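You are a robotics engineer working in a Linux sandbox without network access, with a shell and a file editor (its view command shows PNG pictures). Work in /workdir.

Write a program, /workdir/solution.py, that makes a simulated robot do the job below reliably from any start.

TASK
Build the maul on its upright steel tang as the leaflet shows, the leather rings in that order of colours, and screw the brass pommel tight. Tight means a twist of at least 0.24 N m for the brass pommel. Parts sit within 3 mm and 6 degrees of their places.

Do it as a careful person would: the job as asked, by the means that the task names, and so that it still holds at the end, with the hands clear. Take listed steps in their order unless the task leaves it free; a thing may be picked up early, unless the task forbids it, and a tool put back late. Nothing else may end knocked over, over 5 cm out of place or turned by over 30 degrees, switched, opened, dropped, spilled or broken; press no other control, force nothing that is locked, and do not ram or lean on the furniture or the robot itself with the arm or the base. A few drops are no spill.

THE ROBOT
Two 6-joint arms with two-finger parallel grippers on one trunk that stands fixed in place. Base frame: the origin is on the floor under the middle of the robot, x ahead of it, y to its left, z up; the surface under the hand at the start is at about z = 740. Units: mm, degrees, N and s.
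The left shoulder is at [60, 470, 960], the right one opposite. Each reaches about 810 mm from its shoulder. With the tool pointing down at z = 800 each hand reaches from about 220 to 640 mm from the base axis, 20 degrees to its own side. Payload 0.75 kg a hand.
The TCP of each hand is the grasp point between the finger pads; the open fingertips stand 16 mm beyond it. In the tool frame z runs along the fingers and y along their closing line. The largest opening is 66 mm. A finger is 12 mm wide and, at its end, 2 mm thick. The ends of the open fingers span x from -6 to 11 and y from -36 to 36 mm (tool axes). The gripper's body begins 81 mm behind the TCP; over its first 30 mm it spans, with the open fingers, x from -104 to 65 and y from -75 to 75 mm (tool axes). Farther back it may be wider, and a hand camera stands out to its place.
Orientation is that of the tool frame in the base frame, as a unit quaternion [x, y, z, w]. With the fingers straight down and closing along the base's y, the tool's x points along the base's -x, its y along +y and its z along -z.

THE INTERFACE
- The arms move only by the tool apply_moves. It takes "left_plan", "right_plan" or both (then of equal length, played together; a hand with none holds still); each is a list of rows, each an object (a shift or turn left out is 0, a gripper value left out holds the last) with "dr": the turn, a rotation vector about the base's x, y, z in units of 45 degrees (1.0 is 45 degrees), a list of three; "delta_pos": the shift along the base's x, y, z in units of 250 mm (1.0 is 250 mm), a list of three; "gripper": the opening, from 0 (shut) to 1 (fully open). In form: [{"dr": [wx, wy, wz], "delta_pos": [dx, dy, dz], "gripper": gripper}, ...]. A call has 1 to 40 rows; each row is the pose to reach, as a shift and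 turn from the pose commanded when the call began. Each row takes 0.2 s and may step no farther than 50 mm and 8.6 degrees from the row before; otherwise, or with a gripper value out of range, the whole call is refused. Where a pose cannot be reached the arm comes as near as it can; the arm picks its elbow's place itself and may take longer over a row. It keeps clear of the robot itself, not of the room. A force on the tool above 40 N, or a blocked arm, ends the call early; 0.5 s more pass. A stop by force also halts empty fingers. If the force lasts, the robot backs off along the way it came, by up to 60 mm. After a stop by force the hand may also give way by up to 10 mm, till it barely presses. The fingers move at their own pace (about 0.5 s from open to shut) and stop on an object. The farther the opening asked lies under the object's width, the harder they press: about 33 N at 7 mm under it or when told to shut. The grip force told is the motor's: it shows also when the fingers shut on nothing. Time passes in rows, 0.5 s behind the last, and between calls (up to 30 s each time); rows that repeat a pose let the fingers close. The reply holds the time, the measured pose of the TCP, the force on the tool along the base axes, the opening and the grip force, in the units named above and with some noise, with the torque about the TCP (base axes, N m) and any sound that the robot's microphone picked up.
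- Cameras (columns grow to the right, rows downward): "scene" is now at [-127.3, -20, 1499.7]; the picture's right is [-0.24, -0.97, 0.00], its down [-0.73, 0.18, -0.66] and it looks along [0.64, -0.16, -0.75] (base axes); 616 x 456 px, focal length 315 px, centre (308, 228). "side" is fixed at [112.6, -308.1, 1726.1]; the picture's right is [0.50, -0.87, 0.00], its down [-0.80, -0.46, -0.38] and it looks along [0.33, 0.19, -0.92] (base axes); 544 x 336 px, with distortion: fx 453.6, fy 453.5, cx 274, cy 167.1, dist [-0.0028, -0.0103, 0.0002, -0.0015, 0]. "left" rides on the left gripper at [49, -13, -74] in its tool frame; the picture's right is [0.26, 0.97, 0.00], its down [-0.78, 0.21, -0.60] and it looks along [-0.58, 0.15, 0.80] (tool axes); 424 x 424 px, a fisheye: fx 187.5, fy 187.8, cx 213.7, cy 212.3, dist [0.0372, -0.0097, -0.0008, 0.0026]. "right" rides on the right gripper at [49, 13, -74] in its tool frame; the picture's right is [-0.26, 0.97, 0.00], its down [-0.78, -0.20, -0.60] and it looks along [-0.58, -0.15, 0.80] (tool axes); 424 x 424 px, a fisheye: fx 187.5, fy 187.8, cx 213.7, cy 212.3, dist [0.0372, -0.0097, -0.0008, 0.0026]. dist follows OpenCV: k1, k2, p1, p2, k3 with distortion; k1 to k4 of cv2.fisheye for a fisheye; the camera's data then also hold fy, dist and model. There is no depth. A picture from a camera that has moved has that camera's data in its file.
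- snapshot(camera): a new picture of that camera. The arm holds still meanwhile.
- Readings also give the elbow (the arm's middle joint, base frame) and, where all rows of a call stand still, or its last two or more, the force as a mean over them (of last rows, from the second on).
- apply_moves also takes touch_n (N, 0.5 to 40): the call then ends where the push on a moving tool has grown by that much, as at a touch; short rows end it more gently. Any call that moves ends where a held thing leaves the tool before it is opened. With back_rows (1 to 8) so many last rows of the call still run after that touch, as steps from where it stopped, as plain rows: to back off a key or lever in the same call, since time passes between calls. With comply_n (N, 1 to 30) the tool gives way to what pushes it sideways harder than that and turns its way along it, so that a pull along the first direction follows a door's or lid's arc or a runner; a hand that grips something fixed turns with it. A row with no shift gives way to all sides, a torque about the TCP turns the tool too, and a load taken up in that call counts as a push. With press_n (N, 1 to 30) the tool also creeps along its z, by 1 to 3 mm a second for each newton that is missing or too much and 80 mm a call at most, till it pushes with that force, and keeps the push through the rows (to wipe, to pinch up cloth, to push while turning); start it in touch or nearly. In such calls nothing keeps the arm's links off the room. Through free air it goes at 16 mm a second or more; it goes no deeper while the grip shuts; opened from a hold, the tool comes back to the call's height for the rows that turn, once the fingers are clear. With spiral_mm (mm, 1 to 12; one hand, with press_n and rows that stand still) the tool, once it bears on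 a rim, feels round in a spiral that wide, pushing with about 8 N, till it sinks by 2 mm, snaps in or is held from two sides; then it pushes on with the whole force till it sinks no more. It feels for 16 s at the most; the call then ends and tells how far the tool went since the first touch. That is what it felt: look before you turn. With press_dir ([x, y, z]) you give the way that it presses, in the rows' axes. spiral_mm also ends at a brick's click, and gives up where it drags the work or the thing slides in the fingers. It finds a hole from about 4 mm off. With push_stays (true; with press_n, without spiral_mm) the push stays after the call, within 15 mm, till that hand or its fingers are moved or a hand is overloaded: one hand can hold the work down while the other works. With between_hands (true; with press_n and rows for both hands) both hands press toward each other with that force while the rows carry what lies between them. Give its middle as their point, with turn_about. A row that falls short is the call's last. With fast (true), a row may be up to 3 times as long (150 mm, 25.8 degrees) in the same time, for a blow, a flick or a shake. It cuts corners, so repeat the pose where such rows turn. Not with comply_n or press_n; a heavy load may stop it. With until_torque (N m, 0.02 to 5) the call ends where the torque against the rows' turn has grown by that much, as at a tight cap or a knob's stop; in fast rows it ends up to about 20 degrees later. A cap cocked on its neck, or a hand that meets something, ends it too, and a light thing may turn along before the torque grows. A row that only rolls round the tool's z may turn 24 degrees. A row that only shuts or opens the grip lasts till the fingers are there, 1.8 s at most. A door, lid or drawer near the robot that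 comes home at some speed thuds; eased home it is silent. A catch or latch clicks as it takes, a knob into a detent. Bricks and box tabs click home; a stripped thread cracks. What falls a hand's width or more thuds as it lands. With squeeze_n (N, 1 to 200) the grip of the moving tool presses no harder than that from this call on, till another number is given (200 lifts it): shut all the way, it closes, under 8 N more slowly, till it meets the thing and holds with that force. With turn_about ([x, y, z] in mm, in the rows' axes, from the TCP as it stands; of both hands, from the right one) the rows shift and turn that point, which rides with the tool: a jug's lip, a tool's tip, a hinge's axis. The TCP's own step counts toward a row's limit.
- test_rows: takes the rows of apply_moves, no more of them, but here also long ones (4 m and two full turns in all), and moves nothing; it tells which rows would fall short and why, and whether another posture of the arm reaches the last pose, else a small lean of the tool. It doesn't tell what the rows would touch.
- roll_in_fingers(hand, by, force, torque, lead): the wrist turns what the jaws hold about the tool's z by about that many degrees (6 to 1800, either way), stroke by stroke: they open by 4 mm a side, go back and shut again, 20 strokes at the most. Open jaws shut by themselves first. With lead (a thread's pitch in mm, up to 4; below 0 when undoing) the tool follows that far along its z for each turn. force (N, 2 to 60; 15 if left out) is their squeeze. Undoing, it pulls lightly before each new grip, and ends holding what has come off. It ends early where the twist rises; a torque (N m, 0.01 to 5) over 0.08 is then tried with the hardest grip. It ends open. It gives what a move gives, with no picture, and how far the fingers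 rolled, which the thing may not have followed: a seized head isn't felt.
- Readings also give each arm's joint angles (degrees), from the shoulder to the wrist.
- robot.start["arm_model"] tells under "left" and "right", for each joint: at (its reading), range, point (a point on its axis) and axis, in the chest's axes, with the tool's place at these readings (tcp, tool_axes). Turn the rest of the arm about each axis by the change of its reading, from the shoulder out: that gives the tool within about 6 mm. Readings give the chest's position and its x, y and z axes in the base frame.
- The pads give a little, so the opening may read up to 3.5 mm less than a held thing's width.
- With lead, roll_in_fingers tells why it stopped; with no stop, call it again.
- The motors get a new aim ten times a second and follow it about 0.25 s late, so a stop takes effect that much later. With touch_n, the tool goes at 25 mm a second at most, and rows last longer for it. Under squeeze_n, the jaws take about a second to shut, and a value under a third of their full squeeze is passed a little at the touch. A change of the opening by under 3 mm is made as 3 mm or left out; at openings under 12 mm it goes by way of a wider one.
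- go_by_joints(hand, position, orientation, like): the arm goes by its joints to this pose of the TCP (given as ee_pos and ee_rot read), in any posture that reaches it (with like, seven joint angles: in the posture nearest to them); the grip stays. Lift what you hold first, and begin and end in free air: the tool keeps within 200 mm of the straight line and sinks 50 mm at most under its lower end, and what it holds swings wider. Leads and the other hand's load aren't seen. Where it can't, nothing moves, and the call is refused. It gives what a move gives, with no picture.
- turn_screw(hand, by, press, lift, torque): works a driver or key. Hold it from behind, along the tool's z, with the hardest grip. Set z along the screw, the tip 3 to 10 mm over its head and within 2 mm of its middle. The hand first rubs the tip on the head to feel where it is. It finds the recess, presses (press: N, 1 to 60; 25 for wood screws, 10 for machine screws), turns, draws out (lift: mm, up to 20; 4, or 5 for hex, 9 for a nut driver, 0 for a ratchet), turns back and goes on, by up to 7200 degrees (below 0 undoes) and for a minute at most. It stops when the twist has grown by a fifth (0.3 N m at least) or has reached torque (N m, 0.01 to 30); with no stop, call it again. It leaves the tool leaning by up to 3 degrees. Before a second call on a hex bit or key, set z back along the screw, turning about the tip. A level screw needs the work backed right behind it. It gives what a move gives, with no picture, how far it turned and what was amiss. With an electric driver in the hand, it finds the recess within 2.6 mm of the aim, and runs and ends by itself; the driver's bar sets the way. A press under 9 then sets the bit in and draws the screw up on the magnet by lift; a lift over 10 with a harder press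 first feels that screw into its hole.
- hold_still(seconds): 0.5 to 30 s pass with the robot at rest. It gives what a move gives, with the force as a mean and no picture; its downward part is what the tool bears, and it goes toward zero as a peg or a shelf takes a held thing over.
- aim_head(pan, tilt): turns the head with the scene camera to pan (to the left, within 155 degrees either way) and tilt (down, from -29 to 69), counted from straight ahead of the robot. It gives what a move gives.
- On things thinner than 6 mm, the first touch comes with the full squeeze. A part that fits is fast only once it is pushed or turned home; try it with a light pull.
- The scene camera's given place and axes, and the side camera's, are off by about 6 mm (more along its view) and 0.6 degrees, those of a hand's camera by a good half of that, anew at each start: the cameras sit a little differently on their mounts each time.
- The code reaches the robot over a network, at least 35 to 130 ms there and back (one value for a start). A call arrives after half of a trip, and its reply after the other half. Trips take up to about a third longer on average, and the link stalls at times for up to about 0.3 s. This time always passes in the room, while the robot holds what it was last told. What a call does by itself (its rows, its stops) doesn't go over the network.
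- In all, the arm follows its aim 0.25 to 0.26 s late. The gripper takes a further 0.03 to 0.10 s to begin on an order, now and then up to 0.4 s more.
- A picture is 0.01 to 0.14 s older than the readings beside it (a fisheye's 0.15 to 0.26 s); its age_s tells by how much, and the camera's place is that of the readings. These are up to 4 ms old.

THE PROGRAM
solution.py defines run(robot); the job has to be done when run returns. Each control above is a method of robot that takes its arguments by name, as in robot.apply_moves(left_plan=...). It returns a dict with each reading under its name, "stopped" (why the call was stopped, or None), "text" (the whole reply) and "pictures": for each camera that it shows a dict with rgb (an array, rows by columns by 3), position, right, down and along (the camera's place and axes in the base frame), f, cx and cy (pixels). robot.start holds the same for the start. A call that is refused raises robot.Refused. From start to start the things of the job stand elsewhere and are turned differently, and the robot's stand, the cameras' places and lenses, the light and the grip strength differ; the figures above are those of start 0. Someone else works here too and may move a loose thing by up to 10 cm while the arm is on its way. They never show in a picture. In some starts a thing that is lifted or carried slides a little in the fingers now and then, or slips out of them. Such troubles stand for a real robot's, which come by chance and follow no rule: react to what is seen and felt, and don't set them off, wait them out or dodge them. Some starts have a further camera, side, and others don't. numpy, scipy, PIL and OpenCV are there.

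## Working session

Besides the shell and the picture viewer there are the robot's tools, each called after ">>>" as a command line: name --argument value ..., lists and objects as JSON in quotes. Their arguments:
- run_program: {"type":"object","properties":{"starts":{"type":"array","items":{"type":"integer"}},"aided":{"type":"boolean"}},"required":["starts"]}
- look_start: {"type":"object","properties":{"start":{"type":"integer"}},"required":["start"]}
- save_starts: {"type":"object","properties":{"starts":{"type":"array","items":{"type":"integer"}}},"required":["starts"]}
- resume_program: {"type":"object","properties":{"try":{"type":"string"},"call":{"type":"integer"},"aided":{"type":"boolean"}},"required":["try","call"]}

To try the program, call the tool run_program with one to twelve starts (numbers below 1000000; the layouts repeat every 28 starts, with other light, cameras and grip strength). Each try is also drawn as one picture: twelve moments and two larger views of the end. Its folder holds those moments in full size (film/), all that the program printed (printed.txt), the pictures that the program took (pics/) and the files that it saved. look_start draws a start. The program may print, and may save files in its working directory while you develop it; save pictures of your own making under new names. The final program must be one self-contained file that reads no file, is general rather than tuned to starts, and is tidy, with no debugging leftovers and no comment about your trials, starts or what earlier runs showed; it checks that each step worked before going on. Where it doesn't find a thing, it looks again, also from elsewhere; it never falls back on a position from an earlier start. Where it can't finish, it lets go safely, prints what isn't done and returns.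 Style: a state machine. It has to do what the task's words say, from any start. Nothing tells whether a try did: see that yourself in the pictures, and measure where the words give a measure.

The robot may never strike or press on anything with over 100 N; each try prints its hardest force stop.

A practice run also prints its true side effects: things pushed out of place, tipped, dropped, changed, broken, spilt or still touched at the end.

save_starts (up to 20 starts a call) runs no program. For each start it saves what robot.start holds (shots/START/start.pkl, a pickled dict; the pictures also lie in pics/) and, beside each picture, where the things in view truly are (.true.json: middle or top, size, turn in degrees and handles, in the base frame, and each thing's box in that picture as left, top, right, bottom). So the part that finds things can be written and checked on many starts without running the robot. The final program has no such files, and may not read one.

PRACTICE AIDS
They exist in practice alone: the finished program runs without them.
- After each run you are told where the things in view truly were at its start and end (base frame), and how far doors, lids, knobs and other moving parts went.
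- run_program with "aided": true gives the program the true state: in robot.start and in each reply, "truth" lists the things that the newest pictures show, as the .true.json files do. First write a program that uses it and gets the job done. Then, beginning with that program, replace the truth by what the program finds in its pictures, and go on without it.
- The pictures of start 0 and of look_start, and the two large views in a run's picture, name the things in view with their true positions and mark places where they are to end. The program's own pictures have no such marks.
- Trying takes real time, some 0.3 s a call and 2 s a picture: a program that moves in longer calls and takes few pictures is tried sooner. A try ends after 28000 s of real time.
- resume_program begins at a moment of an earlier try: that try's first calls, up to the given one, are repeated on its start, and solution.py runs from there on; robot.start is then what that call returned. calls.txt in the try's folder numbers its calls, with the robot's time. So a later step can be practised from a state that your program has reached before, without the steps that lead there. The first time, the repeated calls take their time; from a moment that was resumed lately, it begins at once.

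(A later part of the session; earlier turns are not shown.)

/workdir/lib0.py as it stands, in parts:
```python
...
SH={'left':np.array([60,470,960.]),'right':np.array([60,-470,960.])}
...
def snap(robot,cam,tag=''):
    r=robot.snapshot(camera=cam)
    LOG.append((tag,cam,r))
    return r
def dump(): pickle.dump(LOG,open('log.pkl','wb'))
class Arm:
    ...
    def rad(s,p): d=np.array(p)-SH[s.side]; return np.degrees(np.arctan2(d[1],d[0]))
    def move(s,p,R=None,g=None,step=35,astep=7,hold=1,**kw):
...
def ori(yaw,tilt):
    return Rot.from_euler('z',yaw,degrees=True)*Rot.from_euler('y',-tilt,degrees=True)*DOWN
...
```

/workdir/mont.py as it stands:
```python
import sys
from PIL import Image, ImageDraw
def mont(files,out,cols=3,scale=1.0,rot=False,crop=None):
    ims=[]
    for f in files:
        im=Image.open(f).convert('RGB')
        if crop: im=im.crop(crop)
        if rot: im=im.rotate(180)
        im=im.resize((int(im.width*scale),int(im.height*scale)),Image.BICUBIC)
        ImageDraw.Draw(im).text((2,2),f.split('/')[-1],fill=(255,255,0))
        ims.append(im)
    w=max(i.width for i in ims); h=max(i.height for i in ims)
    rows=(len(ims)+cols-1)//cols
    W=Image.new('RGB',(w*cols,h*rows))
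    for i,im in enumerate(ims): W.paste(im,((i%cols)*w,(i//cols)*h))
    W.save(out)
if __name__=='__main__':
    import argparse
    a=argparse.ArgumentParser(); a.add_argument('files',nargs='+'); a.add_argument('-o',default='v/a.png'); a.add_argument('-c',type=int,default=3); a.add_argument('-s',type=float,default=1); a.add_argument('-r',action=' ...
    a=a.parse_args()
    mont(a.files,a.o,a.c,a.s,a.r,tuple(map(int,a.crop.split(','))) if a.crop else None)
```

>>> run_program --starts '[2]' --aided true

```text
start 2: the program ran to its end; ended at 101 s after 104 calls; force stops 0; side effects: none; picture: runs/005_start2/film.png
truly, at the start (base frame, mm): maul head middle [678.0, 181.0, 787.0], turned -68.0 degrees; brass collar middle [663.0, -135.0, 757.0], turned 95.0 degrees; leather grip ring middle [541.0, 192.0, 758.0], turned -90.0 degrees; leather grip ring middle [413.0, -363.0, 758.0], turned 157.0 degrees; leather grip ring middle [450.0, 208.0, 758.0], turned -34.0 degrees; leather grip ring middle [526.0, -302.0, 758.0], turned 75.0 degrees; leather grip ring middle [414.0, -42.0, 758.0], turned -25.0 degrees; leather grip ring middle [395.0, 83.0, 758.0], turned 72.0 degrees; leather grip ring middle [384.0, -255.0, 758.0], turned 61.0 degrees; leather grip ring middle [539.0, -156.0, 758.0], turned 107.0 degrees; brass pommel middle [665.0, -245.0, 763.0], turned -1.0 degrees; spare grip ring middle [541.0, 52.0, 758.0], turned -90.0 degrees; maul tang middle [566.0, -78.0, 853.0], turned -90.0 degrees; maul board middle [531.0, -78.0, 750.0], turned -90.0 degrees
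truly, at the end (base frame, mm): maul head middle [678.0, 181.0, 787.0], turned -68.0 degrees; brass collar middle [663.0, -135.0, 757.0], turned 95.0 degrees; leather grip ring middle [541.0, 192.0, 758.0], turned -90.0 degrees; leather grip ring middle [413.0, -363.0, 758.0], turned 157.0 degrees; leather grip ring middle [450.0, 208.0, 758.0], turned -34.0 degrees; leather grip ring middle [526.0, -302.0, 758.0], turned 75.0 degrees; leather grip ring middle [414.0, -42.0, 758.0], turned -25.0 degrees; leather grip ring middle [395.0, 83.0, 758.0], turned 72.0 degrees; leather grip ring middle [384.0, -255.0, 758.0], turned 61.0 degrees; leather grip ring middle [539.0, -156.0, 758.0], turned 107.0 degrees; brass pommel middle [665.0, -245.0, 763.0], turned -1.0 degrees; spare grip ring middle [541.0, -208.0, 758.0], turned -90.0 degrees; spare grip ring middle [541.0, 52.0, 758.0], turned -90.0 degrees; maul tang middle [566.0, -78.0, 853.0], turned -90.0 degrees; maul board middle [531.0, -78.0, 750.0], turned -90.0 degrees
 -3.7] rot [-0.6 -0.3 -0.5] F [0.1, -0.7, 0.8] T [-0.04, 0.0, 0.03] w 66.0 0.1 stop None t 81.7 [37.7, 31.1, 0.0, 71.5, -1.4, 32.7, 0.9]
right cmd [566. -78. 984.] err [ 1.4 -3.3 -5.1] rot [-0.6 -0.1 -0.5] F [0.2, -0.2, 1.4] T [-0.01, 0.01, 0.01] w 66.0 0.0 stop None t 82.7 [37.7, 31.1, 0.0, 71.5, -1.4, 32.7, 0.9]
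right cmd [566. -78. 985.] err [ 1.4 -3.4 -6.4] rot [-0.6 -0.1 -0.5] F [2.9, 1.0, 1.1] T [0.0, -0.03, 0.06] w 66.0 0.1 stop None t 83.6 [37.7, 31.1, 0.0, 71.6, -1.4, 32.7, 1.0]
right cmd [566. -78. 986.] err [ 0.7 -3.8 -8. ] rot [-0.8  0.1 -0.6] F [-0.6, -0.4, 0.0] T [0.06, -0.06, 0.03] w 66.0 0.1 stop None t 84.6 [37.7, 31.1, 0.0, 71.6, -1.5, 33.0, 1.1]
right cmd [566. -78. 987.] err [ 0.6 -3.8 -9.2] rot [-0.8  0.1 -0.6] F [-1.2, -0.6, -0.7] T [0.03, -0.11, 0.05] w 66.0 0.0 stop None t 85.6 [37.7, 31.1, 0.0, 71.6, -1.5, 33.0, 1.1]
right cmd [566. -78. 988.] err [  0.4  -3.9 -10.4] rot [-0.9  0.2 -0.6] F [-0.7, -1.5, -0.1] T [0.03, -0.08, 0.04] w 66.0 0.1 stop None t 86.6 [37.7, 31.1, 0.0, 71.6, -1.5, 33.1, 1.1]
right cmd [581.8 -65.8 988. ] err [-0.8 -4.4 -9.1] rot [-0.7  0.3 -0.7] F [-7.6, -6.3, -0.7] T [0.04, -0.07, -0.06] w 66.0 0.1 stop None t 87.6 [37.7, 35.1, 0.0, 64.3, -1.4, 36.3, 1.2]
right cmd [542.3 -96.4 993. ] err [-0.2 -3.9 -6.5] rot [-1.   0.1 -0.5] F [-8.4, -6.1, -2.6] T [0.06, 0.01, -0.04] w 66.0 0.1 stop None t 89.2 [37.7, 41.3, 0.0, 43.3, -0.8, 76.1, 0.4]
right cmd [ 400. -330.  950.] err [-2.2 -2.2 -0.5] rot [-0.8 -0.  -0. ] F [6.1, 2.7, 0.7] T [0.07, 0.01, -0.09] w 66.0 0.1 stop None t 91.7 [22.6, 4.9, 0.0, 105.5, -0.8, 69.9, 0.4]
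right cmd [ 400. -330.  820.] err [ 0.3 -1.6  8.4] rot [-0.4 -0.8  0.4] F [2.0, 0.7, 1.9] T [0.0, 0.09, 0.0] w 66.0 0.0 stop None t 93.3 [22.5, 16.8, 0.0, 115.6, -1.0, 47.1, 0.4]
right cmd [ 400. -330.  950.] err [ 1.1 -2.7 -3.2] rot [-0.9  0.2 -0.4] F [5.6, 1.0, -0.4] T [-0.01, -0.06, 0.02] w 66.0 0.1 stop None t 95.0 [22.4, -5.4, 0.0, 120.9, -1.2, 45.2, 0.9]
right cmd [ 400. -330.  820.] err [ 3.  -1.1  7. ] rot [-0.7 -0.6 -0.2] F [0.3, 0.2, 2.3] T [-0.08, 0.09, 0.02] w 66.0 0.1 stop None t 96.7 [22.5, 9.8, 0.0, 130.7, -2.5, 19.3, 2.2]
right cmd [ 400. -330.  950.] err [ 1.3 -3.6  0.8] rot [-0.9  0.3 -0.8] F [4.9, 1.4, -0.6] T [-0.06, 0.08, 0.04] w 66.0 0.1 stop None t 98.4 [22.3, -14.6, 0.0, 139.5, -5.4, 10.8, 5.2]
right cmd [ 400. -330.  820.] err [-2.1 -4.6  6.3] rot [-0.6 -0.9 -0.5] F [1.7, 0.2, 2.1] T [-0.08, 0.09, 0.12] w 66.0 0.1 stop None t 100.6 [22.5, 10.0, 0.0, 148.3, 2.8, -24.0, -2.8]
```

```bash
cd /workdir; cut -c1-230 runs/005_start2/printed.txt | head -90; ls runs/005_start2 runs/005_start2/pics; python3 mont.py runs/005_start2/pics/*_right.png -r -s 1.0 -c 4
```

```text
left cmd [ 330.  480. 1080.] err [-2.2  0.3  3.4] rot [-1.3  0.7 -0. ] F [3.8, -0.2, 1.4] T [0.05, -0.05, 0.05] w 66.0 0.1 stop None t 3.0 [-6.4, -22.6, 0.0, 108.7, 5.6, 85.8, -26.4]
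right cmd [ 330. -480. 1080.] err [-1.3 -2.8 -6.1] rot [-0.1  0.4  0. ] F [0.1, -0.7, -3.4] T [0.06, -0.07, 0.07] w 66.0 0.1 stop None t 5.3 [-5.8, -22.7, 0.0, 110.5, 4.1, 83.7, -26.0]
right cmd [ 447.4 -169.9 1013. ] err [-2.  -7.2 -4. ] rot [-0.7  0.2 -0.6] F [-3.2, -1.3, -0.6] T [-0.07, 0.08, -0.03] w 66.0 0.0 stop None t 9.4 [37.5, 0.9, 0.0, 110.1, -1.5, 24.7, 1.3]
right cmd [ 518.6 -114.7  998. ] err [-3.5 -7.3 -7.1] rot [-0.7  0.2 -0.5] F [-5.9, -3.9, -0.8] T [0.04, -0.07, -0.06] w 66.0 0.0 stop None t 10.9 [37.6, 17.8, 0.0, 90.5, -1.4, 27.4, 1.2]
right cmd [566. -78. 988.] err [-2.8 -6.2 -9.2] rot [-0.8  0.3 -0.5] F [-6.8, -5.1, -0.1] T [0.04, -0.09, -0.07] w 66.0 0.2 stop None t 12.1 [37.7, 30.2, 0.0, 72.9, -1.2, 32.7, 1.0]
left cmd [ 450.7   46.9 1013. ] err [-2.7  6.  -2.3] rot [ 0.1  1.5 -0.6] F [-3.6, 5.2, -0.9] T [0.03, 0.1, 0.01] w 66.0 0.1 stop None t 15.6 [46.5, 16.3, 0.0, 88.6, 3.3, 31.4, -3.1]
right cmd [566.8 -77.4 988. ] err [-2.3 -5.8 -9.6] rot [-0.8  0.3 -0.5] F [-6.5, -5.1, -0.5] T [0.08, 0.0, 0.0] w 66.0 0.0 stop None t 16.8 [37.7, 30.6, 0.0, 72.2, -1.2, 33.0, 1.0]
right cmd [567.6 -76.8 988. ] err [-1.5 -5.7 -8.9] rot [-0.8  0.2 -0.6] F [-7.5, -5.6, -1.0] T [0.07, -0.06, 0.03] w 66.0 0.1 stop None t 17.8 [37.7, 30.8, 0.0, 71.7, -1.3, 33.2, 1.0]
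right cmd [568.4 -76.2 988. ] err [-1.6 -5.5 -7.9] rot [-0.8  0.2 -0.6] F [-5.2, -4.2, -1.1] T [0.03, 0.01, 0.0] w 66.0 0.1 stop None t 18.8 [37.7, 31.1, 0.0, 71.1, -1.3, 33.5, 1.0]
right cmd [569.2 -75.6 988. ] err [-1.1 -5.3 -8.4] rot [-0.8  0.2 -0.6] F [-7.1, -4.8, -0.5] T [0.05, -0.09, 0.02] w 66.0 0.0 stop None t 19.8 [37.7, 31.4, 0.0, 70.6, -1.3, 33.7, 1.0]
right cmd [570.  -74.9 988. ] err [-1.6 -5.6 -7.6] rot [-0.8  0.2 -0.6] F [-6.1, -5.3, -1.6] T [0.02, -0.07, -0.01] w 66.0 0.1 stop None t 20.7 [37.7, 31.5, 0.0, 70.3, -1.3, 33.9, 1.0]
right cmd [570.7 -74.3 988. ] err [-1.2 -5.2 -7.9] rot [-0.8  0.2 -0.6] F [-6.5, -5.9, -0.4] T [0.09, -0.08, 0.0] w 66.0 0.1 stop None t 21.7 [37.7, 31.8, 0.0, 69.9, -1.3, 34.1, 1.0]
right cmd [570.  -74.9 988. ] err [-0.4 -4.6 -7.8] rot [-0.8  0.2 -0.6] F [-3.7, -2.9, 0.4] T [0.01, 0.0, -0.01] w 66.0 0.1 stop None t 22.7 [37.7, 31.8, 0.0, 69.8, -1.3, 34.1, 1.0]
right cmd [569.2 -75.6 988. ] err [ 0.4 -3.8 -7.8] rot [-0.8  0.2 -0.6] F [-1.5, -1.7, 0.0] T [-0.03, 0.05, 0.0] w 66.0 0.0 stop None t 23.7 [37.7, 31.8, 0.0, 69.8, -1.3, 34.1, 1.0]
right cmd [568.4 -76.2 988. ] err [ 1.4 -3.  -7.7] rot [-0.8  0.1 -0.6] F [4.1, 1.9, 1.9] T [-0.07, 0.11, -0.02] w 66.0 0.0 stop None t 24.7 [37.7, 31.8, 0.0, 69.9, -1.3, 33.9, 1.0]
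right cmd [567.6 -76.8 988. ] err [ 1.7 -2.8 -9.2] rot [-0.8  0.2 -0.6] F [4.3, 2.0, -0.1] T [-0.07, 0.07, -0.01] w 66.0 0.1 stop None t 25.6 [37.7, 31.8, 0.0, 70.1, -1.3, 33.9, 1.0]
right cmd [566.8 -77.4 988. ] err [  2.1  -2.2 -10.1] rot [-1.   0.3 -0.6] F [4.8, 3.8, 1.2] T [-0.09, 0.09, -0.01] w 66.0 0.1 stop None t 26.6 [37.7, 31.8, 0.0, 70.2, -1.3, 33.8, 1.0]
right cmd [566. -78. 988.] err [  2.3  -2.3 -11.4] rot [-1.1  0.5 -0.6] F [6.3, 3.9, 0.7] T [-0.04, 0.09, 0.01] w 66.0 0.0 stop None t 27.6 [37.7, 31.8, 0.0, 70.5, -1.3, 33.8, 1.0]
right cmd [565.2 -78.6 988. ] err [  1.9  -2.7 -15.3] rot [-1.3  0.7 -0.6] F [6.8, 5.4, 0.4] T [-0.03, 0.1, 0.03] w 66.0 0.0 stop None t 28.6 [37.7, 31.7, 0.0, 71.1, -1.3, 33.5, 1.0]
right cmd [564.4 -79.2 988. ] err [  1.4  -2.9 -17.8] rot [-1.3  0.8 -0.6] F [8.3, 6.8, -1.2] T [-0.06, 0.11, 0.04] w 66.0 0.0 stop None t 29.6 [37.7, 31.6, 0.0, 71.7, -1.3, 33.2, 1.0]
right cmd [563.6 -79.8 988. ] err [  2.1  -2.4 -17.7] rot [-1.3  0.8 -0.6] F [7.3, 5.4, 0.3] T [-0.07, 0.11, -0.03] w 66.0 0.1 stop None t 30.6 [37.7, 31.6, 0.0, 71.7, -1.3, 33.2, 1.0]
right cmd [562.8 -80.4 988. ] err [  1.8  -2.6 -18.9] rot [-1.4  0.9 -0.5] F [7.6, 6.0, -0.8] T [-0.08, 0.06, 0.01] w 66.0 0.2 stop None t 31.5 [37.7, 31.4, 0.0, 72.2, -1.4, 33.0, 1.0]
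right cmd [562.  -81.1 988. ] err [  1.6  -2.6 -19.9] rot [-1.4  0.9 -0.5] F [6.8, 4.6, -0.9] T [-0.06, 0.04, 0.04] w 66.0 0.0 stop None t 32.5 [37.7, 31.2, 0.0, 72.7, -1.4, 32.7, 1.0]
right cmd [561.3 -81.7 988. ] err [  2.   -2.3 -18.3] rot [-1.5  0.7 -0.5] F [6.6, 3.6, -0.2] T [0.0, 0.04, 0.01] w 66.0 0.0 stop None t 33.5 [37.7, 30.9, 0.0, 73.0, -1.4, 32.7, 1.0]
right cmd [562.  -81.1 988. ] err [  1.3  -2.9 -18.2] rot [-1.5  0.7 -0.5] F [5.7, 3.1, -0.4] T [-0.03, 0.01, 0.03] w 66.0 0.0 stop None t 34.5 [37.7, 30.9, 0.0, 73.0, -1.4, 32.7, 1.0]
right cmd [562.8 -80.4 988. ] err [  0.3  -3.7 -18.2] rot [-1.5  0.9 -0.5] F [0.9, 1.2, -1.7] T [0.04, -0.07, 0.02] w 66.0 0.0 stop None t 35.5 [37.7, 30.9, 0.0, 73.0, -1.4, 32.7, 1.0]
right cmd [563.6 -79.8 988. ] err [ -0.5  -4.2 -17.9] rot [-1.4  0.8 -0.4] F [-2.1, -2.2, -1.6] T [0.11, -0.07, 0.04] w 66.0 0.3 stop None t 36.5 [37.7, 30.9, 0.0, 73.0, -1.4, 32.8, 1.0]
right cmd [564.4 -79.2 988. ] err [ -1.3  -4.6 -16.3] rot [-1.3  0.7 -0.5] F [-3.9, -3.1, -4.1] T [0.02, -0.09, 0.06] w 66.0 0.0 stop None t 37.4 [37.7, 30.9, 0.0, 72.7, -1.4, 32.9, 1.0]
right cmd [565.2 -78.6 988. ] err [ -0.8  -4.6 -13.6] rot [-1.1  0.5 -0.5] F [-4.8, -4.3, -2.1] T [0.0, -0.12, 0.0] w 66.0 0.1 stop None t 38.4 [37.7, 30.9, 0.0, 72.3, -1.4, 33.0, 1.0]
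right cmd [566. -78. 988.] err [-0.6 -4.2 -9.8] rot [-1.1  0.4 -0.5] F [-6.2, -4.5, -2.3] T [0.05, -0.12, 0.01] w 66.0 0.2 stop None t 39.4 [37.7, 30.9, 0.0, 71.7, -1.4, 33.3, 1.0]
right cmd [565.4 -77.2 988. ] err [ 0.1 -5.  -9.6] rot [-1.1  0.4 -0.5] F [-4.4, -4.7, -1.7] T [0.01, -0.03, -0.01] w 66.0 0.2 stop None t 40.4 [37.7, 30.9, 0.0, 71.7, -1.4, 33.3, 1.0]
right cmd [564.8 -76.4 988. ] err [ 0.8 -5.6 -9.4] rot [-1.   0.3 -0.6] F [-5.6, -4.4, -1.2] T [0.03, -0.08, 0.0] w 66.0 0.0 stop None t 41.4 [37.8, 30.9, 0.0, 71.6, -1.6, 33.3, 1.3]
right cmd [564.2 -75.6 988. ] err [ 0.8 -5.7 -9.5] rot [-1.   0.3 -0.6] F [-3.3, -2.8, -0.2] T [0.03, 0.02, 0.05] w 66.0 0.1 stop None t 42.4 [37.9, 30.9, 0.0, 71.6, -1.7, 33.3, 1.4]
right cmd [563.6 -74.8 988. ] err [ 0.9 -5.7 -9.3] rot [-1.   0.3 -0.6] F [-3.4, -2.7, -0.5] T [0.06, -0.03, 0.03] w 66.0 0.0 stop None t 43.4 [38.0, 30.9, 0.0, 71.6, -1.8, 33.3, 1.6]
right cmd [562.9 -74.  988. ] err [ 0.8 -5.4 -9.2] rot [-1.   0.3 -0.6] F [-6.0, -5.4, -0.6] T [0.05, -0.07, 0.06] w 66.0 0.0 stop None t 44.4 [38.1, 30.9, 0.0, 71.5, -2.0, 33.4, 1.9]
right cmd [562.3 -73.3 988. ] err [ 0.9 -5.5 -9. ] rot [-1.   0.3 -0.6] F [-2.1, -3.3, 0.1] T [-0.07, 0.07, 0.05] w 66.0 0.1 stop None t 45.4 [38.2, 30.9, 0.0, 71.5, -2.1, 33.4, 2.0]
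right cmd [562.9 -74.  988. ] err [ 0.4 -4.7 -8.9] rot [-1.   0.3 -0.6] F [-3.5, -2.2, -0.2] T [-0.04, 0.01, 0.02] w 66.0 0.0 stop None t 46.3 [38.2, 30.9, 0.0, 71.5, -2.2, 33.4, 2.1]
right cmd [563.6 -74.8 988. ] err [-0.5 -3.6 -8.9] rot [-0.9  0.3 -0.6] F [-1.5, -0.3, -0.4] T [-0.08, 0.12, -0.01] w 66.0 0.1 stop None t 47.3 [38.2, 30.9, 0.0, 71.5, -2.0, 33.4, 2.1]
right cmd [564.2 -75.6 988. ] err [-1.  -2.8 -9. ] rot [-0.9  0.3 -0.6] F [-0.8, 0.3, -0.2] T [-0.08, 0.06, -0.02] w 66.0 0.1 stop None t 48.3 [38.2, 30.9, 0.0, 71.5, -2.0, 33.4, 2.1]
right cmd [564.8 -76.4 988. ] err [-1.8 -1.6 -9. ] rot [-0.8  0.4 -0.6] F [-1.0, 1.1, -0.5] T [-0.06, 0.07, -0.05] w 66.0 0.1 stop None t 49.3 [38.2, 31.0, 0.0, 71.5, -1.8, 33.4, 1.9]
right cmd [565.4 -77.2 988. ] err [-1.9 -0.9 -8.7] rot [-0.6  0.3 -0.5] F [-2.1, -0.4, 0.3] T [-0.02, 0.03, -0.03] w 66.0 0.1 stop None t 50.2 [38.2, 31.0, 0.0, 71.5, -1.7, 33.3, 1.7]
right cmd [566. -78. 988.] err [-1.5 -1.  -8.6] rot [-0.6  0.3 -0.5] F [-4.7, -3.3, -0.1] T [0.03, 0.0, -0.04] w 66.0 0.0 stop None t 51.2 [38.0, 31.0, 0.0, 71.4, -1.5, 33.3, 1.4]
right cmd [566.6 -78.8 988. ] err [-1.8 -0.5 -8.6] rot [-0.7  0.2 -0.4] F [-2.9, -1.8, -0.5] T [0.06, -0.04, -0.04] w 66.0 0.0 stop None t 52.2 [38.0, 31.0, 0.0, 71.4, -1.4, 33.3, 1.3]
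right cmd [567.2 -79.6 988. ] err [-1.9 -0.7 -8.8] rot [-0.7  0.2 -0.4] F [-0.6, 0.6, 0.2] T [-0.01, 0.01, -0.04] w 66.0 0.1 stop None t 53.2 [37.8, 31.0, 0.0, 71.4, -1.2, 33.3, 1.0]
right cmd [567.8 -80.4 988. ] err [-2.  -0.8 -9. ] rot [-0.7  0.2 -0.4] F [-0.7, 1.5, -0.1] T [-0.01, -0.02, -0.02] w 66.0 0.1 stop None t 54.2 [37.7, 31.0, 0.0, 71.4, -1.0, 33.3, 0.8]
right cmd [568.4 -81.2 988. ] err [-2.  -0.5 -8.8] rot [-0.7  0.3 -0.4] F [-0.8, 0.0, 0.0] T [-0.02, 0.0, -0.02] w 66.0 0.1 stop None t 55.1 [37.6, 31.0, 0.0, 71.4, -0.9, 33.3, 0.6]
right cmd [569.1 -82.  988. ] err [-1.2 -1.6 -8.9] rot [-0.7  0.3 -0.4] F [-1.0, -0.5, 0.1] T [-0.01, -0.03, -0.06] w 66.0 0.0 stop None t 56.1 [37.4, 31.0, 0.0, 71.4, -0.6, 33.3, 0.2]
right cmd [569.7 -82.7 988. ] err [-1.8 -0.9 -9. ] rot [-0.7  0.3 -0.4] F [1.9, 2.7, 1.9] T [-0.06, 0.08, -0.06] w 66.0 0.1 stop None t 57.1 [37.3, 31.0, 0.0, 71.4, -0.5, 33.3, 0.1]
right cmd [569.1 -82.  988. ] err [-1.2 -1.7 -9.1] rot [-0.7  0.3 -0.4] F [3.2, 2.5, 0.5] T [-0.01, 0.13, -0.01] w 66.0 0.0 stop None t 58.1 [37.3, 31.0, 0.0, 71.5, -0.5, 33.3, 0.1]
right cmd [568.4 -81.2 988. ] err [-0.5 -2.6 -9.2] rot [-0.7  0.3 -0.4] F [2.4, 3.1, 0.8] T [-0.03, 0.11, -0.01] w 66.0 0.1 stop None t 59.1 [37.3, 31.0, 0.0, 71.5, -0.5, 33.3, 0.1]
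right cmd [567.8 -80.4 988. ] err [ 0.2 -3.5 -9.3] rot [-0.7  0.3 -0.4] F [0.9, 0.4, 0.7] T [-0.03, 0.08, -0.03] w 66.0 0.1 stop None t 60.1 [37.3, 31.0, 0.0, 71.5, -0.6, 33.3, 0.1]
right cmd [567.2 -79.6 988. ] err [ 1.  -4.7 -9.2] rot [-0.9  0.2 -0.5] F [0.6, -1.2, 0.7] T [0.01, 0.0, 0.01] w 66.0 0.2 stop None t 61.1 [37.3, 31.0, 0.0, 71.5, -0.8, 33.3, 0.2]
right cmd [566.6 -78.8 988. ] err [ 1.7 -5.7 -9.2] rot [-0.9  0.2 -0.5] F [0.5, 0.4, 0.8] T [-0.08, 0.08, 0.03] w 66.0 0.1 stop None t 62.0 [37.3, 31.0, 0.0, 71.5, -0.9, 33.2, 0.4]
right cmd [566. -78. 988.] err [ 1.2 -5.3 -9.4] rot [-1.   0.1 -0.5] F [1.4, 0.0, 0.2] T [-0.04, 0.07, 0.07] w 66.0 0.0 stop None t 63.0 [37.5, 31.0, 0.0, 71.5, -1.2, 33.2, 0.7]
right cmd [566. -78. 989.] err [  1.   -5.1 -10.5] rot [-1.   0.1 -0.5] F [-2.1, -2.3, -0.7] T [0.03, -0.09, 0.06] w 66.0 0.1 stop None t 64.0 [37.6, 31.0, 0.0, 71.5, -1.3, 33.3, 0.8]
right cmd [566. -78. 990.] err [  0.9  -5.1 -11.5] rot [-1.   0.2 -0.5] F [-0.1, -0.5, -0.8] T [0.05, -0.08, 0.01] w 66.0 0.0 stop None t 65.0 [37.6, 31.0, 0.0, 71.5, -1.3, 33.3, 0.8]
right cmd [566. -78. 991.] err [  0.8  -5.2 -12.7] rot [-1.1  0.4 -0.5] F [-0.9, -1.8, -0.6] T [0.04, -0.11, 0.05] w 66.0 0.2 stop None t 66.0 [37.6, 31.0, 0.0, 71.5, -1.3, 33.5, 0.8]
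right cmd [566. -78. 992.] err [ -0.1  -5.9 -14.6] rot [-1.3  0.7 -0.5] F [-3.7, -2.7, -2.8] T [0.03, -0.1, 0.02] w 66.0 0.2 stop None t 67.0 [37.6, 31.0, 0.0, 71.5, -1.3, 33.9, 0.8]
right cmd [566. -78. 993.] err [  0.5  -5.2 -13.2] rot [-1.3  0.5 -0.4] F [-3.7, -4.1, -2.5] T [0.07, -0.04, 0.05] w 66.0 0.0 stop None t 67.9 [37.6, 31.0, 0.0, 71.0, -1.3, 34.2, 0.8]
right cmd [566. -78. 994.] err [  0.5  -5.1 -14. ] rot [-1.1  0.5 -0.5] F [-0.2, -1.3, -0.6] T [0.0, 0.0, 0.06] w 66.0 0.0 stop None t 68.9 [37.6, 31.0, 0.0, 71.0, -1.3, 34.2, 0.9]
right cmd [566. -78. 993.] err [  0.5  -4.9 -12.8] rot [-1.1  0.5 -0.5] F [-2.2, -1.7, -1.0] T [-0.01, -0.01, 0.01] w 66.0 0.1 stop None t 69.9 [37.6, 31.0, 0.0, 71.0, -1.3, 34.2, 0.9]
right cmd [566. -78. 992.] err [  0.5  -4.8 -11.7] rot [-1.1  0.5 -0.5] F [-1.3, -1.5, -0.1] T [-0.09, 0.06, 0.04] w 66.0 0.0 stop None t 70.9 [37.6, 31.0, 0.0, 71.0, -1.3, 34.2, 0.9]
right cmd [566. -78. 991.] err [  0.7  -4.4 -10.2] rot [-1.1  0.4 -0.5] F [-0.7, -1.0, 0.9] T [-0.07, 0.09, 0.01] w 66.0 0.1 stop None t 71.8 [37.6, 31.0, 0.0, 71.0, -1.3, 34.1, 0.9]
right cmd [566. -78. 990.] err [ 0.8 -4.3 -9.1] rot [-1.   0.3 -0.5] F [-1.0, -1.4, 0.2] T [-0.09, 0.09, 0.04] w 66.0 0.1 stop None t 72.8 [37.6, 31.0, 0.0, 71.0, -1.3, 34.0, 0.9]
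right cmd [566. -78. 989.] err [ 1.3 -3.7 -7.4] rot [-0.9  0.1 -0.5] F [0.6, -0.3, 1.5] T [-0.08, 0.09, 0.02] w 66.0 0.1 stop None t 73.8 [37.7, 31.0, 0.0, 71.0, -1.3, 33.6, 0.9]
right cmd [566. -78. 988.] err [ 1.5 -3.5 -6.1] rot [-0.8 -0.1 -0.5] F [2.5, 1.4, 1.3] T [-0.06, 0.1, 0.04] w 66.0 0.1 stop None t 74.8 [37.7, 31.0, 0.0, 71.0, -1.3, 33.4, 0.9]
right cmd [566. -78. 987.] err [ 1.2 -3.6 -6.8] rot [-0.8 -0.1 -0.5] F [3.8, 1.4, 0.8] T [-0.07, 0.13, 0.06] w 66.0 0.1 stop None t 75.8 [37.7, 31.0, 0.0, 71.3, -1.4, 33.2, 0.9]
right cmd [566. -78. 986.] err [ 1.2 -3.5 -5.9] rot [-0.8 -0.1 -0.5] F [2.1, 1.3, 2.4] T [-0.09, 0.06, 0.04] w 66.0 0.0 stop None t 76.8 [37.7, 31.0, 0.0, 71.3, -1.4, 33.1, 0.9]
right cmd [566. -78. 985.] err [ 1.3 -3.3 -5. ] rot [-0.6 -0.1 -0.5] F [2.2, 1.5, 2.9] T [-0.06, 0.05, 0.04] w 66.0 0.1 stop None t 77.8 [37.7, 31.0, 0.0, 71.4, -1.4, 33.0, 0.9]
right cmd [566. -78. 984.] err [ 1.3 -3.2 -4.3] rot [-0.6 -0.3 -0.5] F [2.9, 1.4, 2.4] T [-0.1, 0.07, 0.0] w 66.0 0.0 stop None t 78.7 [37.7, 31.0, 0.0, 71.4, -1.4, 32.8, 0.9]
right cmd [566. -78. 983.] err [ 1.4 -3.3 -3.2] rot [-0.6 -0.3 -0.5] F [-1.2, -0.5, 1.4] T [-0.09, 0.08, 0.03] w 66.0 0.0 stop None t 79.7 [37.7, 31.0, 0.0, 71.5, -1.4, 32.7, 0.9]
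right cmd [566. -78. 982.] err [ 1.3 -3.3 -2.4] rot [-0.6 -0.3 -0.5] F [0.0, 0.2, 2.7] T [-0.11, 0.08, -0.01] w 66.0 0.0 stop None t 80.7 [37.7, 31.0, 0.0, 71.5, -1.4, 32.7, 0.9]
right cmd [566. -78. 983.] err [ 1.3 -3.3 -3.7] rot [-0.6 -0.3 -0.5] F [0.1, -0.7, 0.8] T [-0.04, 0.0, 0.03] w 66.0 0.1 stop None t 81.7 [37.7, 31.1, 0.0, 71.5, -1.4, 32.7, 0.9]
right cmd [566. -78. 984.] err [ 1.4 -3.3 -5.1] rot [-0.6 -0.1 -0.5] F [0.2, -0.2, 1.4] T [-0.01, 0.01, 0.01] w 66.0 0.0 stop None t 82.7 [37.7, 31.1, 0.0, 71.5, -1.4, 32.7, 0.9]
right cmd [566. -78. 985.] err [ 1.4 -3.4 -6.4] rot [-0.6 -0.1 -0.5] F [2.9, 1.0, 1.1] T [0.0, -0.03, 0.06] w 66.0 0.1 stop None t 83.6 [37.7, 31.1, 0.0, 71.6, -1.4, 32.7, 1.0]
right cmd [566. -78. 986.] err [ 0.7 -3.8 -8. ] rot [-0.8  0.1 -0.6] F [-0.6, -0.4, 0.0] T [0.06, -0.06, 0.03] w 66.0 0.1 stop None t 84.6 [37.7, 31.1, 0.0, 71.6, -1.5, 33.0, 1.1]
right cmd [566. -78. 987.] err [ 0.6 -3.8 -9.2] rot [-0.8  0.1 -0.6] F [-1.2, -0.6, -0.7] T [0.03, -0.11, 0.05] w 66.0 0.0 stop None t 85.6 [37.7, 31.1, 0.0, 71.6, -1.5, 33.0, 1.1]
right cmd [566. -78. 988.] err [  0.4  -3.9 -10.4] rot [-0.9  0.2 -0.6] F [-0.7, -1.5, -0.1] T [0.03, -0.08, 0.04] w 66.0 0.1 stop None t 86.6 [37.7, 31.1, 0.0, 71.6, -1.5, 33.1, 1.1]
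right cmd [581.8 -65.8 988. ] err [-0.8 -4.4 -9.1] rot [-0.7  0.3 -0.7] F [-7.6, -6.3, -0.7] T [0.04, -0.07, -0.06] w 66.0 0.1 stop None t 87.6 [37.7, 35.1, 0.0, 64.3, -1.4, 36.3, 1.2]
right cmd [542.3 -96.4 993. ] err [-0.2 -3.9 -6.5] rot [-1.   0.1 -0.5] F [-8.4, -6.1, -2.6] T [0.06, 0.01, -0.04] w 66.0 0.1 stop None t 89.2 [37.7, 41.3, 0.0, 43.3, -0.8, 76.1, 0.4]
right cmd [ 400. -330.  950.] err [-2.2 -2.2 -0.5] rot [-0.8 -0.  -0. ] F [6.1, 2.7, 0.7] T [0.07, 0.01, -0.09] w 66.0 0.1 stop None t 91.7 [22.6, 4.9, 0.0, 105.5, -0.8, 69.9, 0.4]
right cmd [ 400. -330.  820.] err [ 0.3 -1.6  8.4] rot [-0.4 -0.8  0.4] F [2.0, 0.7, 1.9] T [0.0, 0.09, 0.0] w 66.0 0.0 stop None t 93.3 [22.5, 16.8, 0.0, 115.6, -1.0, 47.1, 0.4]
right cmd [ 400. -330.  950.] err [ 1.1 -2.7 -3.2] rot [-0.9  0.2 -0.4] F [5.6, 1.0, -0.4] T [-0.01, -0.06, 0.02] w 66.0 0.1 stop None t 95.0 [22.4, -5.4, 0.0, 120.9, -1.2, 45.2, 0.9]
right cmd [ 400. -330.  820.] err [ 3.  -1.1  7. ] rot [-0.7 -0.6 -0.2] F [0.3, 0.2, 2.3] T [-0.08, 0.09, 0.02] w 66.0 0.1 stop None t 96.7 [22.5, 9.8, 0.0, 130.7, -2.5, 19.3, 2.2]
right cmd [ 400. -330.  950.] err [ 1.3 -3.6  0.8] rot [-0.9  0.3 -0.8] F [4.9, 1.4, -0.6] T [-0.06, 0.08, 0.04] w 66.0 0.1 stop None t 98.4 [22.3, -14.6, 0.0, 139.5, -5.4, 10.8, 5.2]
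right cmd [ 400. -330.  820.] err [-2.1 -4.6  6.3] rot [-0.6 -0.9 -0.5] F [1.7, 0.2, 2.1] T [-0.08, 0.09, 0.12] w 66.0 0.1 stop None t 100.6 [22.5, 10.0, 0.0, 148.3, 2.8, -24.0, -2.8]
runs/005_start2:
calls.txt
film
film.png
log.pkl
pics
printed.txt
solution.py

runs/005_start2/pics:
000_left.json
000_left.png
000_right.json
000_right.png
000_scene.json
000_scene.png
000_side.json
000_side.png
005_scene.json
005_scene.png
007_right.json
007_right.png
009_right.json
009_right.png
012_right.json
012_right.png
014_left.json
014_left.png
015_scene.json
015_scene.png
016_side.json
016_side.png
102_right.json
102_right.png
104_right.json
104_right.png
107_right.json
107_right.png
109_right.json
109_right.png
111_right.json
111_right.png
113_right.json
113_right.png
116_right.json
116_right.png
118_right.json
118_right.png
119_scene.json
119_scene.png
120_left.json
120_left.png
```

View /workdir/v/a.png

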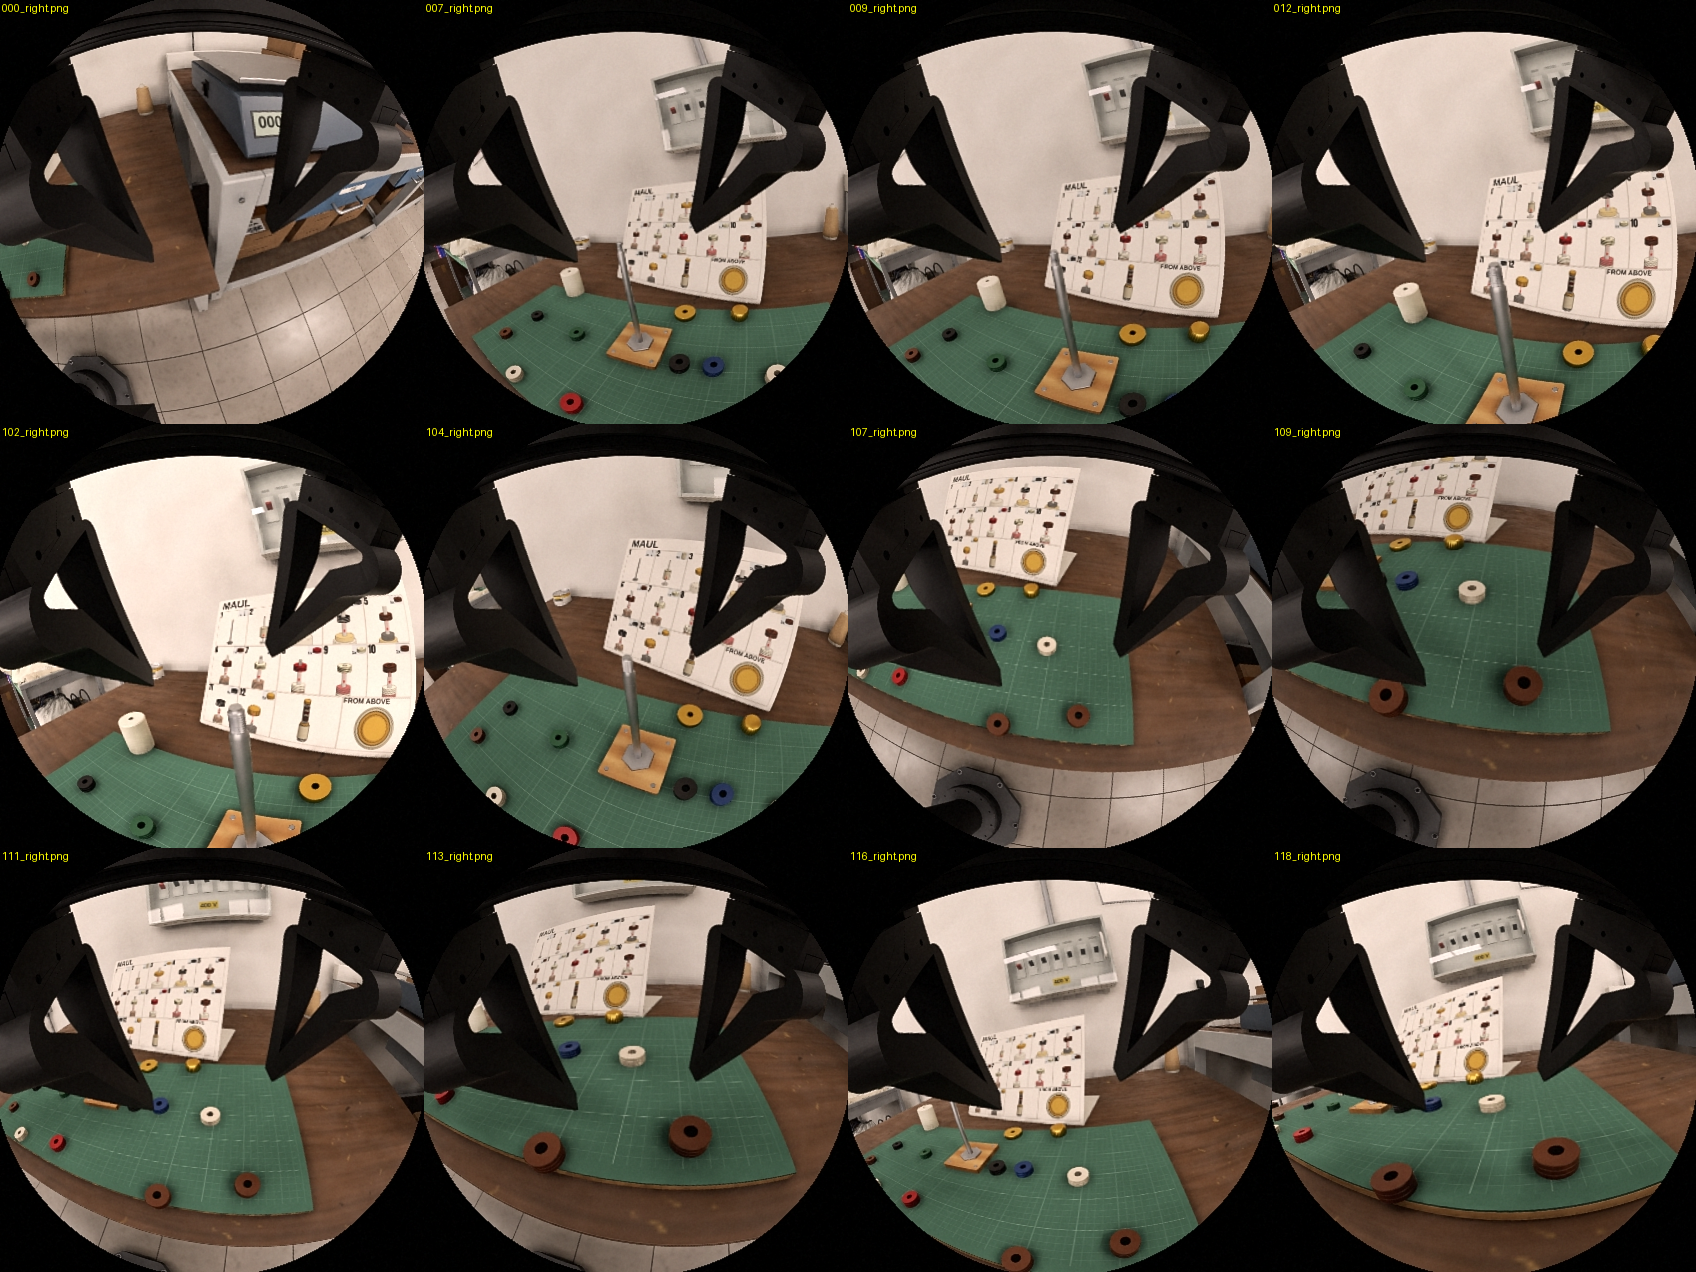

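```bash
cd /workdir; python3 -c "
from PIL import Image
P='runs/005_start2/pics/'
W=Image.new('RGB',(1800,1300))
def c(f,box,s,rot=True):
    im=Image.open(P+f).convert('RGB')
    if rot: im=im.rotate(180)
    im=im.crop(box); return im.resize((int(im.width*s),int(im.height*s)),Image.BICUBIC)
W.paste(c('102_right.png',(200,260,280,380),5),(0,0))
W.paste(c('009_right.png',(170,235,300,420),3.3),(400,0))
W.paste(c('014_left.png',(0,0,424,424),1.45),(850,0))
W.paste(c('113_right.png',(80,260,160,340),4),(1480,0))
W.paste(c('118_right.png',(250,270,330,340),4),(1480,320))
W.paste(c('005_scene.png',(130,60,490,340),2.4,False),(0,620))
W.paste(c('119_scene.png',(230,60,590,340),2.4,False),(880,620))
W.save('v/a.png')
"
```

```text
(no output)
```

View /workdir/v/a.png

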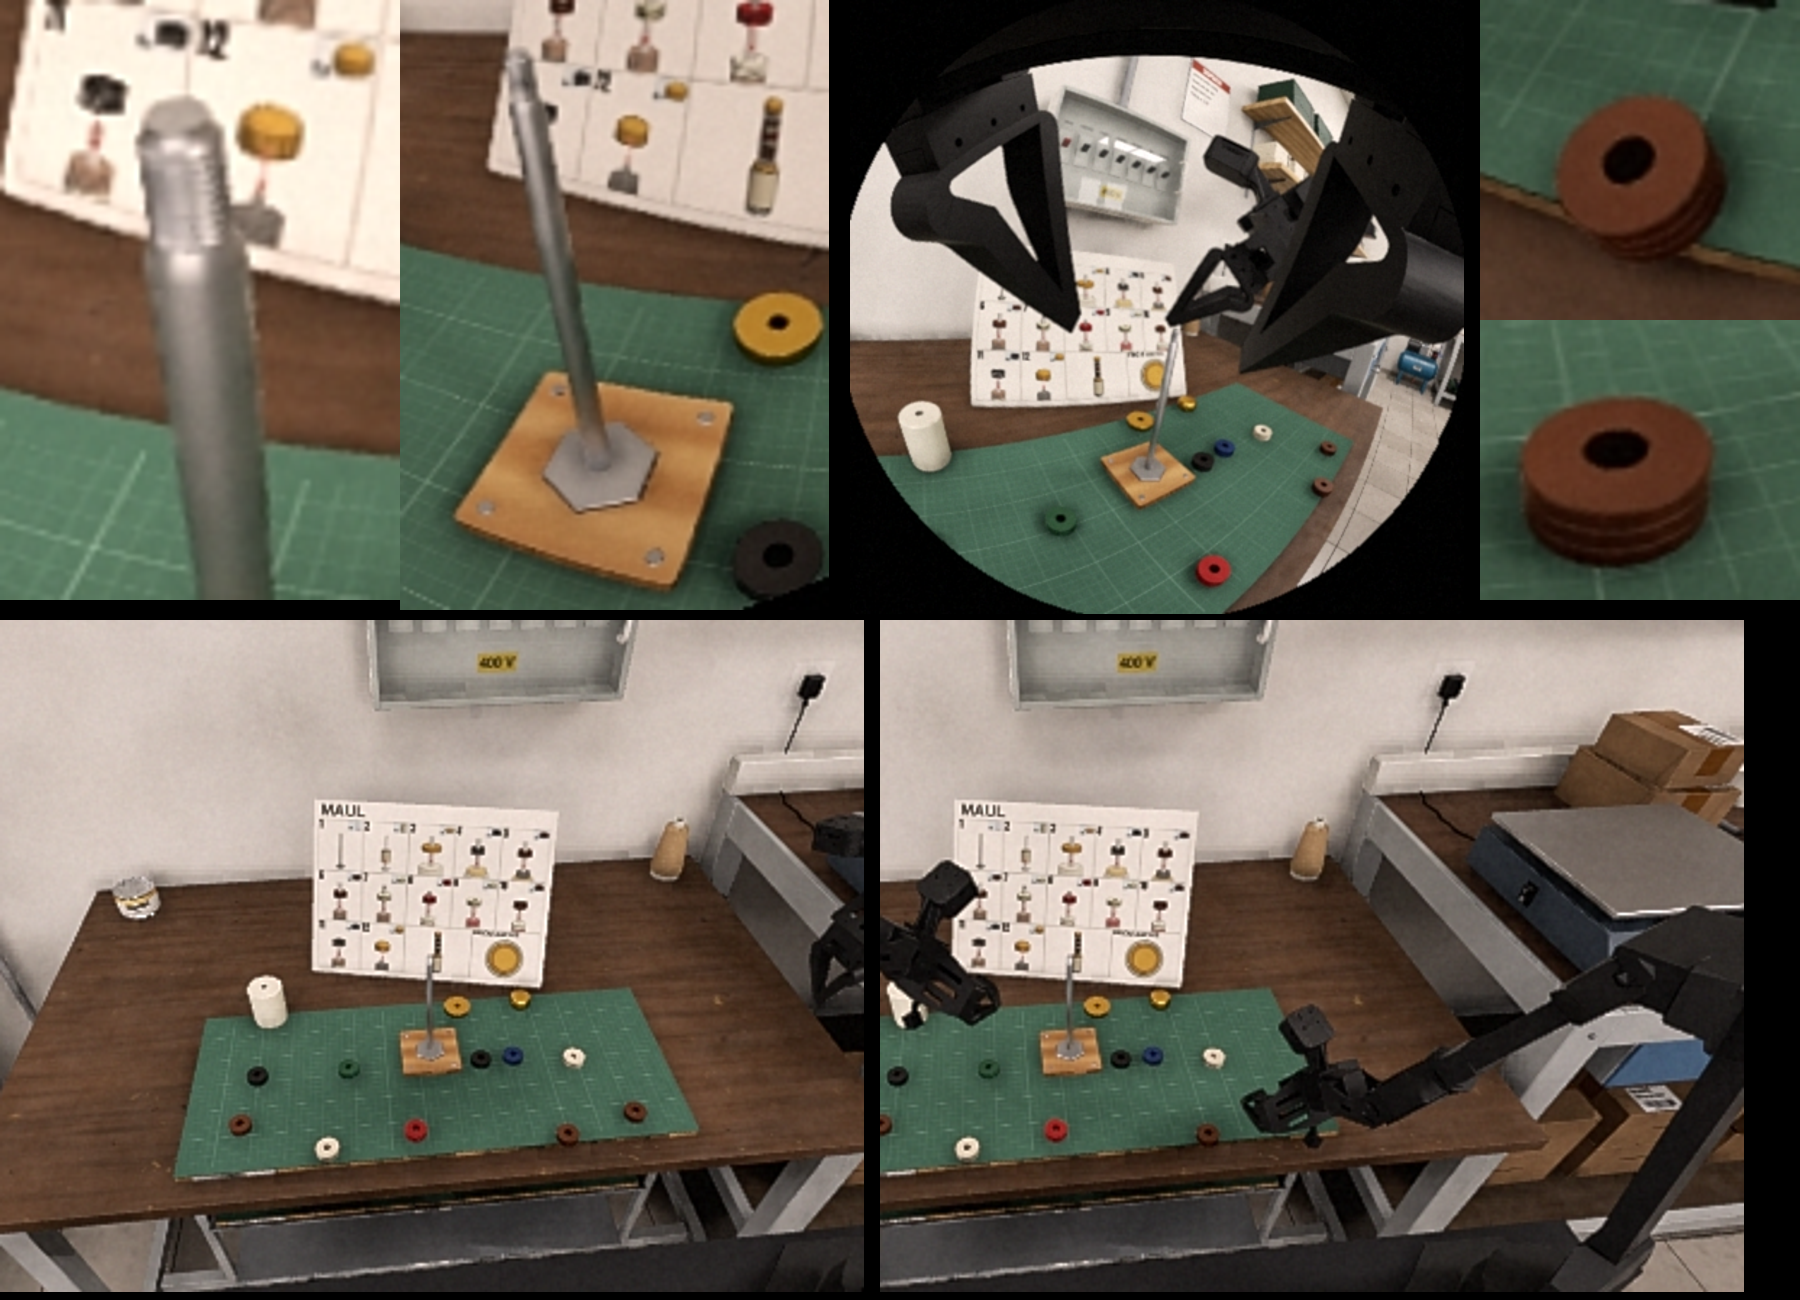

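```bash
cd /workdir; cat >> lib0.py <<'E'
def reach(side,p,R):
    w=np.array(p)-199.7*R.apply([0,0,1])-SH[side]
    return np.linalg.norm(w)
E
cat lib0.py > solution.py; cat >> solution.py <<'E'
def run(robot):
    T={t['name']:t for t in robot.start['truth']}
    tang=np.array(T['maul tang']['centre']); tang[2]=953
    A={'right':Arm(robot,'right'),'left':Arm(robot,'left')}
    park={'left':([300,520,1080],ori(-20,20)),'right':([300,-520,1080],ori(20,20))}
    for s,a in A.items():
        a.move([a.p[0],a.p[1],1080]); a.move(*park[s])
    robot.aim_head(pan=np.degrees(np.arctan2(tang[1],tang[0]+130)),tilt=45)
    snap(robot,'scene')
    rng=np.random.default_rng(1)
    for s,a in A.items():
        sg=1 if s=='left' else -1
        n=0
        while n<16:
            if n<8:
                p=tang+[rng.uniform(-200,0),sg*rng.uniform(0,200),rng.uniform(50,90)]
                tilt=rng.choice([15,30,45,45,55,65]); yaw=a.rad(p)+rng.uniform(-30,30)
                low=None
            else:
                p=tang+[rng.uniform(-260,-120),sg*rng.uniform(150,300),60]
                tilt=rng.choice([5,25,45,45]); yaw=a.rad(p)*rng.uniform(0.5,1.2)-sg*rng.uniform(0,30)
                low=rng.uniform(830,900)
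            R=ori(yaw,tilt)
            if not 230<reach(s,p,R)<585: continue
            if low and reach(s,[p[0],p[1],low],R)<230: continue
            if n==8: a.move([a.p[0],a.p[1],1020])
            n+=1
            a.move(p,R)
            if low: a.move([p[0],p[1],low])
            snap(robot,s)
            if low: a.move(p)
        a.move(*park[s])
    dump()
E
```

```text
(no output)
```

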